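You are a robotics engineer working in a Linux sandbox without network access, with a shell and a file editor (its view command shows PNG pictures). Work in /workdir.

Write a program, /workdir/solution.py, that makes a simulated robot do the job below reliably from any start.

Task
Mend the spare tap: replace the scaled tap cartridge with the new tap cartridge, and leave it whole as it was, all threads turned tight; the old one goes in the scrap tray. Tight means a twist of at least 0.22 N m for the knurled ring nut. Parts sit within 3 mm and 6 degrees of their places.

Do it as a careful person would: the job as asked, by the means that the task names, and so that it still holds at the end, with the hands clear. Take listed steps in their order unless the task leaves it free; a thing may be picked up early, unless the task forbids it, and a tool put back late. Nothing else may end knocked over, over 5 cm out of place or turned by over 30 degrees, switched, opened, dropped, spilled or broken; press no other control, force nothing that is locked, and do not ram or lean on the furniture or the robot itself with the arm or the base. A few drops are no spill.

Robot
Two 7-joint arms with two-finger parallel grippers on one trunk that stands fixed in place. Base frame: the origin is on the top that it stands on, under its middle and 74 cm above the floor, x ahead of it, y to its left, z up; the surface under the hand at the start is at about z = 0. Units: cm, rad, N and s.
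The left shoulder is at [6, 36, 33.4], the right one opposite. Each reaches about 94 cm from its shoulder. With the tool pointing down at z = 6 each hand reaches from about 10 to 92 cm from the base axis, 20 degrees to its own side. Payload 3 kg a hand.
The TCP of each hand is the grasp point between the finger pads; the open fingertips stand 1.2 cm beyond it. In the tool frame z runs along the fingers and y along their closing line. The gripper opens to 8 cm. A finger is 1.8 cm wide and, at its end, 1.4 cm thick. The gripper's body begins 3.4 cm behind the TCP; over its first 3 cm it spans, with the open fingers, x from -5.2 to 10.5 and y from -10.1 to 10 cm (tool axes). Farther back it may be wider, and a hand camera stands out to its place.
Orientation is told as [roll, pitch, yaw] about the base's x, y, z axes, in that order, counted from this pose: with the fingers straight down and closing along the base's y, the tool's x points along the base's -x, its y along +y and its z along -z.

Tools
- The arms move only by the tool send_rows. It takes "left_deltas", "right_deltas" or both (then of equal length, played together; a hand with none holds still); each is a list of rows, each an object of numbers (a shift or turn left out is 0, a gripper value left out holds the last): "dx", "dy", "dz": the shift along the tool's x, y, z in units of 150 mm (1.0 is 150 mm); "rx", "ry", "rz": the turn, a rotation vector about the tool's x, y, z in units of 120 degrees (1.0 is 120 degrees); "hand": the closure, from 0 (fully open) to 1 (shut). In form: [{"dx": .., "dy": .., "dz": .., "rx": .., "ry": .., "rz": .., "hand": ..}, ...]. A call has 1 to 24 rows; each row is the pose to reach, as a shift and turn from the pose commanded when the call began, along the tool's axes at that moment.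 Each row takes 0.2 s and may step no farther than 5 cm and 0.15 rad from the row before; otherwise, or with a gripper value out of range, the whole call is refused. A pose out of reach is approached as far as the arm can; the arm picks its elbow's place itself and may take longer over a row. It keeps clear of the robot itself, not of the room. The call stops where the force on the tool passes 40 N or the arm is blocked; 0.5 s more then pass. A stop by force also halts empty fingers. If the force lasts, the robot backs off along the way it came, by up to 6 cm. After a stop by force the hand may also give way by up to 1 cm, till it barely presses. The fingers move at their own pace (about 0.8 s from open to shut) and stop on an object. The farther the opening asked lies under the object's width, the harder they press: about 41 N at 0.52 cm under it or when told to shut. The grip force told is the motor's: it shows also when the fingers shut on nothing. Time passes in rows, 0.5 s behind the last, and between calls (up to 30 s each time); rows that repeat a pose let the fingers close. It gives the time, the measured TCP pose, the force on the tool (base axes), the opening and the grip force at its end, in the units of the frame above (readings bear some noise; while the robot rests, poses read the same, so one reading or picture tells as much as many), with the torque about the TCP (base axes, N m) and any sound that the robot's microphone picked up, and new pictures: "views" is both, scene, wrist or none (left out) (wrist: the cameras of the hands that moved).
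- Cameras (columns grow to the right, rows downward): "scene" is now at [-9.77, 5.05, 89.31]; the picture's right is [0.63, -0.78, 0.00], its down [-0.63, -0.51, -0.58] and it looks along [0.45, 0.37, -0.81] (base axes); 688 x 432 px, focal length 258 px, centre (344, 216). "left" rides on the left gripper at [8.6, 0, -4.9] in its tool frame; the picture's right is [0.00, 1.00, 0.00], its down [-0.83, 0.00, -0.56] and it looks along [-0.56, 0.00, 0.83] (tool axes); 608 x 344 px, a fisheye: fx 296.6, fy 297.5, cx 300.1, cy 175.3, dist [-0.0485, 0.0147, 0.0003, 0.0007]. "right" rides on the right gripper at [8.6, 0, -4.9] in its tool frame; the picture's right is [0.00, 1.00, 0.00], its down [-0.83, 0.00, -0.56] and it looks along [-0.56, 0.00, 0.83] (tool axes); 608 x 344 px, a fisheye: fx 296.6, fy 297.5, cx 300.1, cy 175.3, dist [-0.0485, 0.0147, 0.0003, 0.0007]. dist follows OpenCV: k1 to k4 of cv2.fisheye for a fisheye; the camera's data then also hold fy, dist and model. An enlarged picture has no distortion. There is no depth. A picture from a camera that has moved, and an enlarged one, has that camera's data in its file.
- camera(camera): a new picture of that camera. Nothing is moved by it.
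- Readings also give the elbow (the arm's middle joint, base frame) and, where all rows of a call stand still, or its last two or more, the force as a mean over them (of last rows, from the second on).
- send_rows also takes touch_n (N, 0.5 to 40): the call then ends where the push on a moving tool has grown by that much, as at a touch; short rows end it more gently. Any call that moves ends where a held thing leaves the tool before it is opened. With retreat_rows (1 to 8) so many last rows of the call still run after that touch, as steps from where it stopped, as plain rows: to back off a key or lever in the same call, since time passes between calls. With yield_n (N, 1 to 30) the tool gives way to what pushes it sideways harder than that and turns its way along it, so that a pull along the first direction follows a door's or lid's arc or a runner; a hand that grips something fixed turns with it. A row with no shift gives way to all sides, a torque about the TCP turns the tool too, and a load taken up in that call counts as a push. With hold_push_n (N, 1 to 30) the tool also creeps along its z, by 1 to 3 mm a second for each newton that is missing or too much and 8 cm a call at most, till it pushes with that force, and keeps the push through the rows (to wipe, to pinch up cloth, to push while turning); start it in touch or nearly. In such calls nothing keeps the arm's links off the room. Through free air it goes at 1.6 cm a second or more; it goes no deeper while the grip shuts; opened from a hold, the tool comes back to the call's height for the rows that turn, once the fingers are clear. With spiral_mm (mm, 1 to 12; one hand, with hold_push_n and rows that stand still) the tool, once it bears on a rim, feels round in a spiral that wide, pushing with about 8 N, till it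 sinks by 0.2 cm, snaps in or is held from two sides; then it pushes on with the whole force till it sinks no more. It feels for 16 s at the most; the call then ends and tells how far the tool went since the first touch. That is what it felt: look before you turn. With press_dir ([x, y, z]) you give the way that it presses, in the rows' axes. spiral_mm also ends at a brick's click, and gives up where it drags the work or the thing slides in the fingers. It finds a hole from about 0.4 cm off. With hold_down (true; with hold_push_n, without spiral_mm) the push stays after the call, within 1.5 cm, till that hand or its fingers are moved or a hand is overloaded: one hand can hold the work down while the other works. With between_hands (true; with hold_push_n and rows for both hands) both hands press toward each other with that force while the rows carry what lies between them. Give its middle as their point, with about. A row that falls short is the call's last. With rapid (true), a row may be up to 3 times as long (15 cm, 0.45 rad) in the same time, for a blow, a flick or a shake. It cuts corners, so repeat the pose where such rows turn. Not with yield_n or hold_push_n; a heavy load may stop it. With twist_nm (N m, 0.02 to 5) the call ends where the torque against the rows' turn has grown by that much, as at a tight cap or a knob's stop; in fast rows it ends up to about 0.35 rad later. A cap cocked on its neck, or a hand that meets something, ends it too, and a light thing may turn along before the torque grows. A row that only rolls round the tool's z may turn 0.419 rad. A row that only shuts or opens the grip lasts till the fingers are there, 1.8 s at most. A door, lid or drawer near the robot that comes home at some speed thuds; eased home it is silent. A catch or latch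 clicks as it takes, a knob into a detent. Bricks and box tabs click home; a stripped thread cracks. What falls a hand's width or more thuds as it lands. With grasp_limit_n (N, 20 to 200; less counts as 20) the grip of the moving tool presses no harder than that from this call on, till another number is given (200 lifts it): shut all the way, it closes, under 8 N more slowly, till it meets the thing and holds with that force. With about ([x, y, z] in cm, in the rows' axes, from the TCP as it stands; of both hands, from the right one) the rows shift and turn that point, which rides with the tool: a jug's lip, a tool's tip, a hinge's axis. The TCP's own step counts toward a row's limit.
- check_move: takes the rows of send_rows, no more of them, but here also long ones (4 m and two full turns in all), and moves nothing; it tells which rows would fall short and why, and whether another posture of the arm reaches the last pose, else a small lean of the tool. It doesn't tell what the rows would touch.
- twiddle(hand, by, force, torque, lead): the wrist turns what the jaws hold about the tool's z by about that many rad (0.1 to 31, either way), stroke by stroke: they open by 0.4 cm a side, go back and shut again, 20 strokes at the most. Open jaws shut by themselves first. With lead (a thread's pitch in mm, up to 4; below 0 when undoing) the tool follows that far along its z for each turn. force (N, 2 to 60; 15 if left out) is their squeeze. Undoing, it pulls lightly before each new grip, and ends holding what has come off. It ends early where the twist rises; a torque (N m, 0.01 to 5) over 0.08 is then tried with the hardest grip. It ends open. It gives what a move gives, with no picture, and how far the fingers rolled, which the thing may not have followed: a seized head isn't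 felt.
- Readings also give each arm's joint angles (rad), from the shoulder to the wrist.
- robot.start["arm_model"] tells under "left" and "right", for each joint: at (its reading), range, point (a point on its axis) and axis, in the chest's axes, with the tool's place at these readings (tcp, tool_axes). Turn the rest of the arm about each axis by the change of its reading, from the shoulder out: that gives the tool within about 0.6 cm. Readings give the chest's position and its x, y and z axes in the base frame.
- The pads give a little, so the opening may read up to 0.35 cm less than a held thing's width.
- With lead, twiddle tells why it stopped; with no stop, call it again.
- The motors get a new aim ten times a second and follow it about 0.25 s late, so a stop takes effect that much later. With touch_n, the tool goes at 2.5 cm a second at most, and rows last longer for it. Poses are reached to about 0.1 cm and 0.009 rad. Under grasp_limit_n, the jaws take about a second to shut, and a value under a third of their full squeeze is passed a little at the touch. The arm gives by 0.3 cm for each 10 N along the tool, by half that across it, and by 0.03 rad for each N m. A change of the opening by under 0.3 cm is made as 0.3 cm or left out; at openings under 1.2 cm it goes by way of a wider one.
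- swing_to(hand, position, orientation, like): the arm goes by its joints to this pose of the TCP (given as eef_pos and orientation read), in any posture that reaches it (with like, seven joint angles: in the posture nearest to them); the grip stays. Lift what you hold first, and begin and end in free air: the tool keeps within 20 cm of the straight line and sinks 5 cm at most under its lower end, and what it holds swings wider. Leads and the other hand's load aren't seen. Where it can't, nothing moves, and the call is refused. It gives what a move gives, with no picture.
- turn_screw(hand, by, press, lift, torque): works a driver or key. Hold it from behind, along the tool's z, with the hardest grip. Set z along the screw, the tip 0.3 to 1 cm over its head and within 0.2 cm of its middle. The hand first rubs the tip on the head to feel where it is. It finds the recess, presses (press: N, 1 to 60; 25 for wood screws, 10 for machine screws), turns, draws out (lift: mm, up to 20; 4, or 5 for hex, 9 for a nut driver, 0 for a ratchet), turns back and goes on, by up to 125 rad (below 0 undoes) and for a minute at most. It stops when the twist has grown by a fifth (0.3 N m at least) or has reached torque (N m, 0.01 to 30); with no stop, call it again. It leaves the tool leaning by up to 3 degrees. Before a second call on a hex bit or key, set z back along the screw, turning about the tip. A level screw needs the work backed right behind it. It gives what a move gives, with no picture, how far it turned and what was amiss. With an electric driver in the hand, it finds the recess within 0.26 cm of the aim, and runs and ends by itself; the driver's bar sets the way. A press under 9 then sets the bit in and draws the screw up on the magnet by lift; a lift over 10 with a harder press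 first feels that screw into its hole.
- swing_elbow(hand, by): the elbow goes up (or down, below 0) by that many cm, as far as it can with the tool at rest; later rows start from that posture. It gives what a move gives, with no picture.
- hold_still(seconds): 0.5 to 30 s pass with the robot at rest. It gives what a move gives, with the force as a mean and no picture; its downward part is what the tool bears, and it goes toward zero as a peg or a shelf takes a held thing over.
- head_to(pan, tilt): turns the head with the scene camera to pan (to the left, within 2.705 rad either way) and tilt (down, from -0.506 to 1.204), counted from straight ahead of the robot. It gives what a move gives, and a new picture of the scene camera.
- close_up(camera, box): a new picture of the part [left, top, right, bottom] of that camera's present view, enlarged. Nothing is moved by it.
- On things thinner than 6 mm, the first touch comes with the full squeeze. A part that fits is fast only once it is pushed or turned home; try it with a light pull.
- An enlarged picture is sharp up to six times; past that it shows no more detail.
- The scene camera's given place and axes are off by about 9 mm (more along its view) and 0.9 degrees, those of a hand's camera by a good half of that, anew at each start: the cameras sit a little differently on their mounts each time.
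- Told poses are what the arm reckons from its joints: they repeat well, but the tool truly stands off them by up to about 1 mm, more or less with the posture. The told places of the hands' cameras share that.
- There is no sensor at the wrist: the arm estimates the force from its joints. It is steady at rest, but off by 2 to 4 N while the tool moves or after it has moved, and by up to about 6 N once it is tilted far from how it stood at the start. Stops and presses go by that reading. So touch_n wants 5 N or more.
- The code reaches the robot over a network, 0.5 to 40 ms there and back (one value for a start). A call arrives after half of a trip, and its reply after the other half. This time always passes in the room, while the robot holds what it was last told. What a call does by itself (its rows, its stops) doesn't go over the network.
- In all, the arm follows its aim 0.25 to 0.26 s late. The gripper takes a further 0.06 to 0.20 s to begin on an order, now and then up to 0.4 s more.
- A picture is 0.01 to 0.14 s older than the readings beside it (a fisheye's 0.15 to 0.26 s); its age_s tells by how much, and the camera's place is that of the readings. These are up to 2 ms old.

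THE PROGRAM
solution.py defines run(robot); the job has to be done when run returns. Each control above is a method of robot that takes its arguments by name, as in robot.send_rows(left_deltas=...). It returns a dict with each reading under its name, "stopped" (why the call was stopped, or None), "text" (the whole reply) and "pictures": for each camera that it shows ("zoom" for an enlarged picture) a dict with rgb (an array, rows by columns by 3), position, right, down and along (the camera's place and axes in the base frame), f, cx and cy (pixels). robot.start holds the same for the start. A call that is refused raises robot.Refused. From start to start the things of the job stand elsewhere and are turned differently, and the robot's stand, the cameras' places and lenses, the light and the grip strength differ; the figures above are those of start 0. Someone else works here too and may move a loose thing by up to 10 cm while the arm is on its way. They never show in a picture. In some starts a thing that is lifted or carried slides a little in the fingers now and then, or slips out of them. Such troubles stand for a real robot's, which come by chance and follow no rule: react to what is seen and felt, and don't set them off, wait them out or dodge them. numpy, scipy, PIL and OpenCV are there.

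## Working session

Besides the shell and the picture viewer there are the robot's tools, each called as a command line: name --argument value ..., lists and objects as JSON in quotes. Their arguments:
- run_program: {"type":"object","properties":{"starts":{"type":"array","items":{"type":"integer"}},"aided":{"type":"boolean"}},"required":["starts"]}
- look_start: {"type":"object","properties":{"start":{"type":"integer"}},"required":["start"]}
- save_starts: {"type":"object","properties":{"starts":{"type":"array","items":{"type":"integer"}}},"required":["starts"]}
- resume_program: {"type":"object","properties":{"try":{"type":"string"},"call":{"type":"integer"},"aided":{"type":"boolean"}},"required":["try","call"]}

Start 0 reads:
clock: 0.0
left_eef_pos: [39.0, 51.8, 40.15]
left_orientation: [0.0, 0.0, 0.004]
left_contact_force: [0.0, 0.0, 0.0]
left_wrist_torque: [0.0, 0.0, 0.0]
left_finger_gap: 7.99
left_gripper_force: 0.0
left_joint angles: [-0.464, -0.611, 0.016, 2.473, 0.009, 1.279, -0.452]
left_elbow: [-4.1, 30.79, 64.02]
right_eef_pos: [48.21, 5.38, 44.79]
right_orientation: [0.0, 0.0, 0.0]
right_contact_force: [0.0, 0.0, 0.0]
right_wrist_torque: [0.0, 0.0, 0.0]
right_finger_gap: 7.99
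right_gripper_force: 0.1
right_joint angles: [0.534, 0.093, 0.255, 1.658, -0.024, 1.395, 0.792]
right_elbow: [14.28, -28.7, 64.09]
chest position: [0.01, 0.0, 33.39]
chest axes: [[1.0, 0.0004, 0.0], [-0.0004, 1.0, 0.0], [0.0, 0.0, 1.0]]
head pan, tilt: [0.682, 0.948]
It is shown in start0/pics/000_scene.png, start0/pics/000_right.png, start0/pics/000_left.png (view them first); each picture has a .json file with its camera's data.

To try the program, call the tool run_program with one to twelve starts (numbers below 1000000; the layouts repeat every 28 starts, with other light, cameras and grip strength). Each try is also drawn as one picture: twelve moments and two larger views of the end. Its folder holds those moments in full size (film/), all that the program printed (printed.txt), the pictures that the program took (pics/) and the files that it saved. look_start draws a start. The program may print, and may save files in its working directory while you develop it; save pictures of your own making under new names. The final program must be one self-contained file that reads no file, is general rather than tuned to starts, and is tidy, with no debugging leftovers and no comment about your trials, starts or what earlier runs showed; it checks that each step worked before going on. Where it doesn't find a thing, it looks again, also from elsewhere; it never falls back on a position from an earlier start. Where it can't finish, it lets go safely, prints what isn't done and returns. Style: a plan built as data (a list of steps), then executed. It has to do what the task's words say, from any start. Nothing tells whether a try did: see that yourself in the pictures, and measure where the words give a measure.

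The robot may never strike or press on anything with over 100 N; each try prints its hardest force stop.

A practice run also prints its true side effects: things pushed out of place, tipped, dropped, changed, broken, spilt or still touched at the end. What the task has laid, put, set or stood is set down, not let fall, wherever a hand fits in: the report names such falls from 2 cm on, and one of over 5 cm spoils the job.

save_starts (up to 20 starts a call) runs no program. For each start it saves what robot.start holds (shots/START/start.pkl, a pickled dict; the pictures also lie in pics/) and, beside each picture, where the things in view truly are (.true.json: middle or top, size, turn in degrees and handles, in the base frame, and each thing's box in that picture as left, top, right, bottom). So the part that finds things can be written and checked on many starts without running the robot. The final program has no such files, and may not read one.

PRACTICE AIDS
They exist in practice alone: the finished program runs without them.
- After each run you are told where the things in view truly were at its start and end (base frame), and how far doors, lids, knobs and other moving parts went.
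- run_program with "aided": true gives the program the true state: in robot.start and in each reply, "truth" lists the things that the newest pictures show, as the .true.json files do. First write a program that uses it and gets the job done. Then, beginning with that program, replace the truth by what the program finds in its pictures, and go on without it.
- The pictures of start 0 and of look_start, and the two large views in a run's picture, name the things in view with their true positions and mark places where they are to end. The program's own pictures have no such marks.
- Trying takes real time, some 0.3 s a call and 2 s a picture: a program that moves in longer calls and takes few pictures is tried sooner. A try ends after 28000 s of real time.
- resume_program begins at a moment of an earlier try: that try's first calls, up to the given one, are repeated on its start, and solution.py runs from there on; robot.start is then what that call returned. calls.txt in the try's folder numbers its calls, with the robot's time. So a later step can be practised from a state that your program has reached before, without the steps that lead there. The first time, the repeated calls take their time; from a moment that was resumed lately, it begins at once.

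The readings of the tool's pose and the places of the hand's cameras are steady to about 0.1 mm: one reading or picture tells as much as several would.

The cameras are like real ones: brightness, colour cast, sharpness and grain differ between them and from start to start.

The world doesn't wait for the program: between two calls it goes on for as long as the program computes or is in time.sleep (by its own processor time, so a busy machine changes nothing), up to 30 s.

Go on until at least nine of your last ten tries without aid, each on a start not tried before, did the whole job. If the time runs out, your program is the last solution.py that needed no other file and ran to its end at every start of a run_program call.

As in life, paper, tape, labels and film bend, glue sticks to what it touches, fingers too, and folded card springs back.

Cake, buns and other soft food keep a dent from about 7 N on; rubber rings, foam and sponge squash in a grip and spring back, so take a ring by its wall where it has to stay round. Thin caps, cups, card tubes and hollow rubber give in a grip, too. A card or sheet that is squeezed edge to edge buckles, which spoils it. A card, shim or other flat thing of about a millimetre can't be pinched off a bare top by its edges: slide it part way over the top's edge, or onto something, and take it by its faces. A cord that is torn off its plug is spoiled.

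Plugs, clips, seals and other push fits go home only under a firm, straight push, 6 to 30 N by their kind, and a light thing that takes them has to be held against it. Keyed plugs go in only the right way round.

```bash
cd /workdir; ls -laR . | head -50; cat start0/pics/*.json; nproc; free -g; python3 -c "import cv2, scipy, numpy; print(cv2.__version__, scipy.__version__, numpy.__version__)"
```

```text
.:
total 16
drwxr-xr-x  4 agent agent 4096 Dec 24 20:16 .
drwxr-xr-x 22 root  root  4096 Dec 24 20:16 ..
drwxr-xr-x  2 agent agent 4096 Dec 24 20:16 pics
drwxr-xr-x  3 agent agent 4096 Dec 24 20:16 start0

./pics:
total 8
drwxr-xr-x 2 agent agent 4096 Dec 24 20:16 .
drwxr-xr-x 4 agent agent 4096 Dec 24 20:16 ..

./start0:
total 12
drwxr-xr-x 3 agent agent 4096 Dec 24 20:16 .
drwxr-xr-x 4 agent agent 4096 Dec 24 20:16 ..
drwxr-xr-x 2 agent agent 4096 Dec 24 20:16 pics

./start0/pics:
total 1100
drwxr-xr-x 2 agent agent   4096 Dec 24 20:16 .
drwxr-xr-x 3 agent agent   4096 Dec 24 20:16 ..
-rw-r--r-- 1 agent agent    267 Jan  1  1970 000_left.json
-rw-r--r-- 1 agent agent 330726 Jan  1  1970 000_left.png
-rw-r--r-- 1 agent agent    267 Jan  1  1970 000_right.json
-rw-r--r-- 1 agent agent 308758 Jan  1  1970 000_right.png
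-rw-r--r-- 1 agent agent    194 Jan  1  1970 000_scene.json
-rw-r--r-- 1 agent agent 460270 Jan  1  1970 000_scene.png
{"position": [30.41, 51.69, 45.03], "right": [-0.0042, 1.0, -0.0006], "down": [0.8271, 0.0039, 0.562], "along": [0.562, 0.0018, -0.8272], "f": 296.6, "cx": 300.1, "cy": 175.3, "fy": 297.5, "dist": [-0.0485, 0.0147, 0.0003, 0.0007], "model": "fisheye", "age_s": 0.177}{"position": [39.61, 5.29, 49.69], "right": [-0.0015, 1.0, -0.001], "down": [0.8268, 0.0017, 0.5626], "along": [0.5626, 0.0001, -0.8268], "f": 296.6, "cx": 300.1, "cy": 175.3, "fy": 297.5, "dist": [-0.0485, 0.0147, 0.0003, 0.0007], "model": "fisheye", "age_s": 0.167}{"position": [-9.77, 5.05, 89.31], "right": [0.6307, -0.7761, 0.0], "down": [-0.6303, -0.5122, -0.5833], "along": [0.4527, 0.3679, -0.8122], "f": 257.6, "cx": 344.0, "cy": 216.0, "age_s": 0.027}2
               total        used        free      shared  buff/cache   available
Mem:               3           0           3           0           0           3
Swap:              0           0           0
4.12.0 1.16.1 2.3.5
```

View /workdir/start0/pics/000_scene.png

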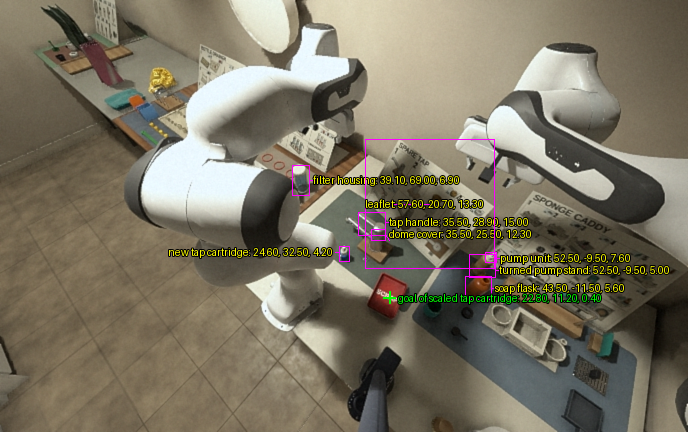

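View /workdir/start0/pics/000_right.png

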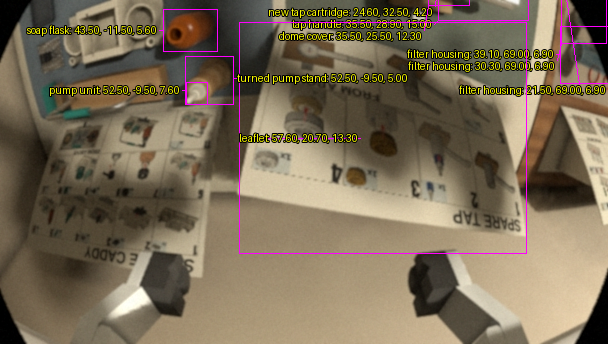

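View /workdir/start0/pics/000_left.png

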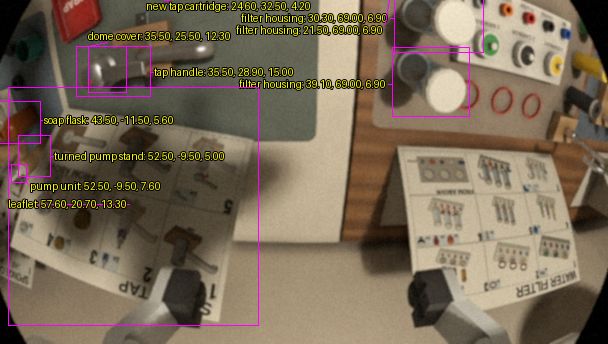

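save_starts --starts '[0,1,2,3,4,5,6,7,8,9,10,11,12,13,14,15,16,17,18,19]'

```text
shots/0: start.pkl, pics/000_scene.true.json, pics/000_right.true.json, pics/000_left.true.json
shots/1: start.pkl, pics/000_scene.true.json, pics/000_right.true.json, pics/000_left.true.json
shots/2: start.pkl, pics/000_scene.true.json, pics/000_right.true.json, pics/000_left.true.json
shots/3: start.pkl, pics/000_scene.true.json, pics/000_right.true.json, pics/000_left.true.json
shots/4: start.pkl, pics/000_scene.true.json, pics/000_right.true.json, pics/000_left.true.json
shots/5: start.pkl, pics/000_scene.true.json, pics/000_right.true.json, pics/000_left.true.json
shots/6: start.pkl, pics/000_scene.true.json, pics/000_right.true.json, pics/000_left.true.json
shots/7: start.pkl, pics/000_scene.true.json, pics/000_right.true.json, pics/000_left.true.json
shots/8: start.pkl, pics/000_scene.true.json, pics/000_right.true.json, pics/000_left.true.json
shots/9: start.pkl, pics/000_scene.true.json, pics/000_right.true.json, pics/000_left.true.json
shots/10: start.pkl, pics/000_scene.true.json, pics/000_right.true.json, pics/000_left.true.json
shots/11: start.pkl, pics/000_scene.true.json, pics/000_right.true.json, pics/000_left.true.json
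shots/12: start.pkl, pics/000_scene.true.json, pics/000_right.true.json, pics/000_left.true.json
shots/13: start.pkl, pics/000_scene.true.json, pics/000_right.true.json, pics/000_left.true.json
shots/14: start.pkl, pics/000_scene.true.json, pics/000_right.true.json, pics/000_left.true.json
shots/15: start.pkl, pics/000_scene.true.json, pics/000_right.true.json, pics/000_left.true.json
shots/16: start.pkl, pics/000_scene.true.json, pics/000_right.true.json, pics/000_left.true.json
shots/17: start.pkl, pics/000_scene.true.json, pics/000_right.true.json, pics/000_left.true.json
shots/18: start.pkl, pics/000_scene.true.json, pics/000_right.true.json, pics/000_left.true.json
shots/19: start.pkl, pics/000_scene.true.json, pics/000_right.true.json, pics/000_left.true.json
```

save_starts --starts '[20,21,22,23,24,25,26,27]'

```text
shots/20: start.pkl, pics/000_scene.true.json, pics/000_right.true.json, pics/000_left.true.json
shots/21: start.pkl, pics/000_scene.true.json, pics/000_right.true.json, pics/000_left.true.json
shots/22: start.pkl, pics/000_scene.true.json, pics/000_right.true.json, pics/000_left.true.json
shots/23: start.pkl, pics/000_scene.true.json, pics/000_right.true.json, pics/000_left.true.json
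shots/24: start.pkl, pics/000_scene.true.json, pics/000_right.true.json, pics/000_left.true.json
shots/25: start.pkl, pics/000_scene.true.json, pics/000_right.true.json, pics/000_left.true.json
shots/26: start.pkl, pics/000_scene.true.json, pics/000_right.true.json, pics/000_left.true.json
shots/27: start.pkl, pics/000_scene.true.json, pics/000_right.true.json, pics/000_left.true.json
```

```bash
cd /workdir; cat shots/0/pics/000_scene.true.json; echo; cat shots/0/pics/000_left.true.json; echo; python3 -c "
import pickle
s=pickle.load(open('shots/0/start.pkl','rb'))
for k,v in s.items():
    if k=='pictures':
        for c,p in v.items(): print(c,{a:(b if a!='rgb' else b.shape) for a,b in p.items()})
    else: print(k,':',v)
"
```

```text
{"time_s": 0.0, "things": [{"name": "new tap cartridge", "centre": [24.6, 32.5, 4.2], "size": [3.5, 3.8, 8.4], "yaw": -102.0, "tilt": 0, "foot_top_z": [0.0, 8.4], "box": [339, 246, 349, 261]}, {"name": "tap handle", "centre": [35.5, 28.9, 15.0], "size": [10.8, 4.2, 3.4], "yaw": -90.0, "tilt": 3, "foot_top_z": [13.0, 17.0], "box": [358, 212, 385, 235]}, {"name": "dome cover", "centre": [35.5, 25.5, 12.3], "size": [4.7, 4.7, 2.2], "yaw": -90.0, "tilt": 0, "foot_top_z": [11.2, 13.4], "box": [371, 229, 385, 240]}, {"name": "scrap tray", "top": [22.8, 11.2, 0.4], "size": [12.9, 9.4], "yaw": 11.0}, {"name": "filter housing", "centre": [39.1, 69.0, 6.9], "size": [5.6, 5.6, 13.8], "yaw": -90.0, "tilt": 0, "foot_top_z": [0.0, 13.8], "box": [292, 165, 309, 195]}, {"name": "filter housing", "centre": [30.3, 69.0, 6.9], "size": [5.6, 5.6, 13.8], "yaw": -90.0, "tilt": 0, "foot_top_z": [0.0, 13.8]}, {"name": "pump unit", "centre": [52.5, -9.5, 7.6], "size": [2.6, 2.6, 13.2], "yaw": -90.0, "tilt": 0, "foot_top_z": [1.0, 14.2], "box": [485, 252, 496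, 262]}, {"name": "filter housing", "centre": [21.5, 69.0, 6.9], "size": [5.6, 5.6, 13.8], "yaw": -90.0, "tilt": 0, "foot_top_z": [0.0, 13.8]}, {"name": "leaflet", "centre": [57.6, 20.7, 13.3], "size": [42.0, 19.3, 26.5], "yaw": -103.0, "tilt": 0, "foot_top_z": [0.0, 26.5], "box": [365, 139, 494, 268]}, {"name": "turned pump stand", "centre": [52.5, -9.5, 5.0], "size": [6.0, 6.0, 10.0], "yaw": -90.0, "tilt": 0, "foot_top_z": [0.0, 10.0], "box": [469, 254, 495, 277]}, {"name": "soap flask", "centre": [43.5, -11.5, 5.6], "size": [5.2, 5.2, 11.2], "yaw": -90.0, "tilt": 0, "foot_top_z": [0.0, 11.2], "box": [465, 276, 491, 299]}]}
{"time_s": 0.0, "things": [{"name": "new tap cartridge", "centre": [24.6, 32.5, 4.2], "size": [3.5, 3.8, 8.4], "yaw": -102.0, "tilt": 0, "foot_top_z": [0.0, 8.4], "box": [146, -38, 193, -2]}, {"name": "tap handle", "centre": [35.5, 28.9, 15.0], "size": [10.8, 4.2, 3.4], "yaw": -90.0, "tilt": 3, "foot_top_z": [13.0, 17.0], "box": [76, 46, 150, 96]}, {"name": "dome cover", "centre": [35.5, 25.5, 12.3], "size": [4.7, 4.7, 2.2], "yaw": -90.0, "tilt": 0, "foot_top_z": [11.2, 13.4], "box": [88, 46, 126, 92]}, {"name": "scrap tray", "top": [22.8, 11.2, 0.4], "size": [12.9, 9.4], "yaw": 11.0}, {"name": "filter housing", "centre": [39.1, 69.0, 6.9], "size": [5.6, 5.6, 13.8], "yaw": -90.0, "tilt": 0, "foot_top_z": [0.0, 13.8], "box": [392, 47, 469, 116]}, {"name": "filter housing", "centre": [30.3, 69.0, 6.9], "size": [5.6, 5.6, 13.8], "yaw": -90.0, "tilt": 0, "foot_top_z": [0.0, 13.8], "box": [394, -14, 483, 52]}, {"name": "pump unit", "centre": [52.5, -9.5, 7.6], "size": [2.6, 2.6, 13.2], "yaw": -90.0, "tilt": 0, "foot_top_z": [1.0, 14.2], "box": [11, 164, 26, 182]}, {"name": "filter housing", "centre": [21.5, 69.0, 6.9], "size": [5.6, 5.6, 13.8], "yaw": -90.0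, "tilt": 0, "foot_top_z": [0.0, 13.8], "box": [389, -87, 497, -1]}, {"name": "leaflet", "centre": [57.6, 20.7, 13.3], "size": [42.0, 19.3, 26.5], "yaw": -103.0, "tilt": 0, "foot_top_z": [0.0, 26.5], "box": [8, 87, 258, 325]}, {"name": "turned pump stand", "centre": [52.5, -9.5, 5.0], "size": [6.0, 6.0, 10.0], "yaw": -90.0, "tilt": 0, "foot_top_z": [0.0, 10.0], "box": [18, 135, 50, 176]}, {"name": "soap flask", "centre": [43.5, -11.5, 5.6], "size": [5.2, 5.2, 11.2], "yaw": -90.0, "tilt": 0, "foot_top_z": [0.0, 11.2], "box": [-3, 101, 40, 143]}]}
stopped : None
text : clock: 0.0
left_eef_pos: [39.0, 51.8, 40.15]
left_orientation: [0.0, 0.0, 0.004]
left_contact_force: [0.0, 0.0, 0.0]
left_wrist_torque: [0.0, 0.0, 0.0]
left_finger_gap: 7.99
left_gripper_force: 0.0
left_joint angles: [-0.464, -0.611, 0.016, 2.473, 0.009, 1.279, -0.452]
left_elbow: [-4.1, 30.79, 64.02]
right_eef_pos: [48.21, 5.38, 44.79]
right_orientation: [0.0, 0.0, 0.0]
right_contact_force: [0.0, 0.0, 0.0]
right_wrist_torque: [0.0, 0.0, 0.0]
right_finger_gap: 7.99
right_gripper_force: 0.1
right_joint angles: [0.534, 0.093, 0.255, 1.658, -0.024, 1.395, 0.792]
right_elbow: [14.28, -28.7, 64.09]
chest position: [0.01, 0.0, 33.39]
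chest axes: [[1.0, 0.0004, 0.0], [-0.0004, 1.0, 0.0], [0.0, 0.0, 1.0]]
head pan, tilt: [0.682, 0.948]
clock : 0.0
left_eef_pos : [39.0, 51.8, 40.15]
left_orientation : [0.0, 0.0, 0.004]
left_contact_force : [0.0, 0.0, 0.0]
left_wrist_torque : [0.0, 0.0, 0.0]
left_finger_gap : 7.99
left_gripper_force : 0.0
left_joint angles : [-0.464, -0.611, 0.016, 2.473, 0.009, 1.279, -0.452]
left_elbow : [-4.1, 30.79, 64.02]
right_eef_pos : [48.21, 5.38, 44.79]
right_orientation : [0.0, 0.0, 0.0]
right_contact_force : [0.0, 0.0, 0.0]
right_wrist_torque : [0.0, 0.0, 0.0]
right_finger_gap : 7.99
right_gripper_force : 0.1
right_joint angles : [0.534, 0.093, 0.255, 1.658, -0.024, 1.395, 0.792]
right_elbow : [14.28, -28.7, 64.09]
chest position : [0.01, 0.0, 33.39]
chest axes : [[1.0, 0.0004, 0.0], [-0.0004, 1.0, 0.0], [0.0, 0.0, 1.0]]
head pan, tilt : [0.682, 0.948]
scene {'position': array([-9.77,  5.05, 89.31]), 'right': array([ 0.6307, -0.7761,  0.    ]), 'down': array([-0.6303, -0.5122, -0.5833]), 'along': array([ 0.4527,  0.3679, -0.8122]), 'f': 257.6, 'cx': 344.0, 'cy': 216.0, 'age_s': 0.027, 'rgb': (432, 688, 3)}
right {'position': array([39.61,  5.29, 49.69]), 'right': array([-0.0015,  1.    , -0.001 ]), 'down': array([0.8268, 0.0017, 0.5626]), 'along': array([ 5.626e-01,  1.000e-04, -8.268e-01]), 'f': 296.6, 'cx': 300.1, 'cy': 175.3, 'fy': 297.5, 'dist': array([-0.0485,  0.0147,  0.0003,  0.0007]), 'model': 'fisheye', 'age_s': 0.167, 'rgb': (344, 608, 3)}
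left {'position': array([30.41, 51.69, 45.03]), 'right': array([-4.2e-03,  1.0e+00, -6.0e-04]), 'down': array([0.8271, 0.0039, 0.562 ]), 'along': array([ 0.562 ,  0.0018, -0.8272]), 'f': 296.6, 'cx': 300.1, 'cy': 175.3, 'fy': 297.5, 'dist': array([-0.0485,  0.0147,  0.0003,  0.0007]), 'model': 'fisheye', 'age_s': 0.177, 'rgb': (344, 608, 3)}
arm_model : {'left': {'at': [-0.46408, -0.60999, 0.01484, 2.47313, 0.0089, 1.2788, -0.45169], 'range': [[-2.86234, 2.86234], [-1.72788, 1.72788], [-2.86234, 2.86234], [0.10472, 3.03687], [-2.86234, 2.86234], [-0.57596, 3.12414], [-3.64774, 2.07694]], 'point': [[6.0, 36.0, 0.0], [6.0, 36.0, 0.0], [-10.19, 27.9, 25.9], [-4.09, 30.81, 30.63], [31.12, 47.93, 27.46], [31.12, 47.93, 27.46], [39.03, 51.79, 16.76]], 'axis': [[0.0, 0.0, -1.0], [-0.4475, 0.8943, 0.0], [0.5123, 0.2564, -0.8196], [-0.4366, 0.8996, 0.0085], [-0.8604, -0.4203, 0.2881], [-0.4389, 0.8985, 0.0001], [0.0002, 0.0, 1.0]], 'slides': [False, False, False, False, False, False, False], 'tcp': [39.02, 51.79, 6.76], 'tool_axes': [[-1.0, -0.0027, 0.0002], [-0.0027, 1.0, 0.0], [-0.0002, 0.0, -1.0]]}, 'right': {'at': [0.53425, 0.09268, 0.25412, 1.65789, -0.02426, 1.39434, 0.79151], 'range': [[-2.86234, 2.86234], [-1.72788, 1.72788], [-2.86234, 2.86234], [0.10472, 3.03687], [-2.86234, 2.86234], [-0.57596, 3.12414], [-3.64774, 2.07694]], 'point': [[6.0, -36.0, 0.0], [6.0, -36.0, 0.0], [8.51, -34.51, 31.47], [14.3, -28.68, 30.73], [42.03, -0.9, 32.1], [42.03, -0.9, 32.1], [48.22, 5.36, 21.4]], 'axis': [[0.0, 0.0, 1.0], [-0.5091, 0.8607, 0.0], [0.0796, 0.0471, 0.9957], [-0.7082, 0.7056, 0.0232], [0.6919, 0.7002, -0.1758], [-0.7114, 0.7028, -0.0006], [0.0003, -0.0006, -1.0]], 'slides': [False, False, False, False, False, False, False], 'tcp': [48.22, 5.35, 11.4], 'tool_axes': [[-1.0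, 0.0001, -0.0003], [0.0001, 1.0, -0.0006], [0.0003, -0.0006, -1.0]]}}
```

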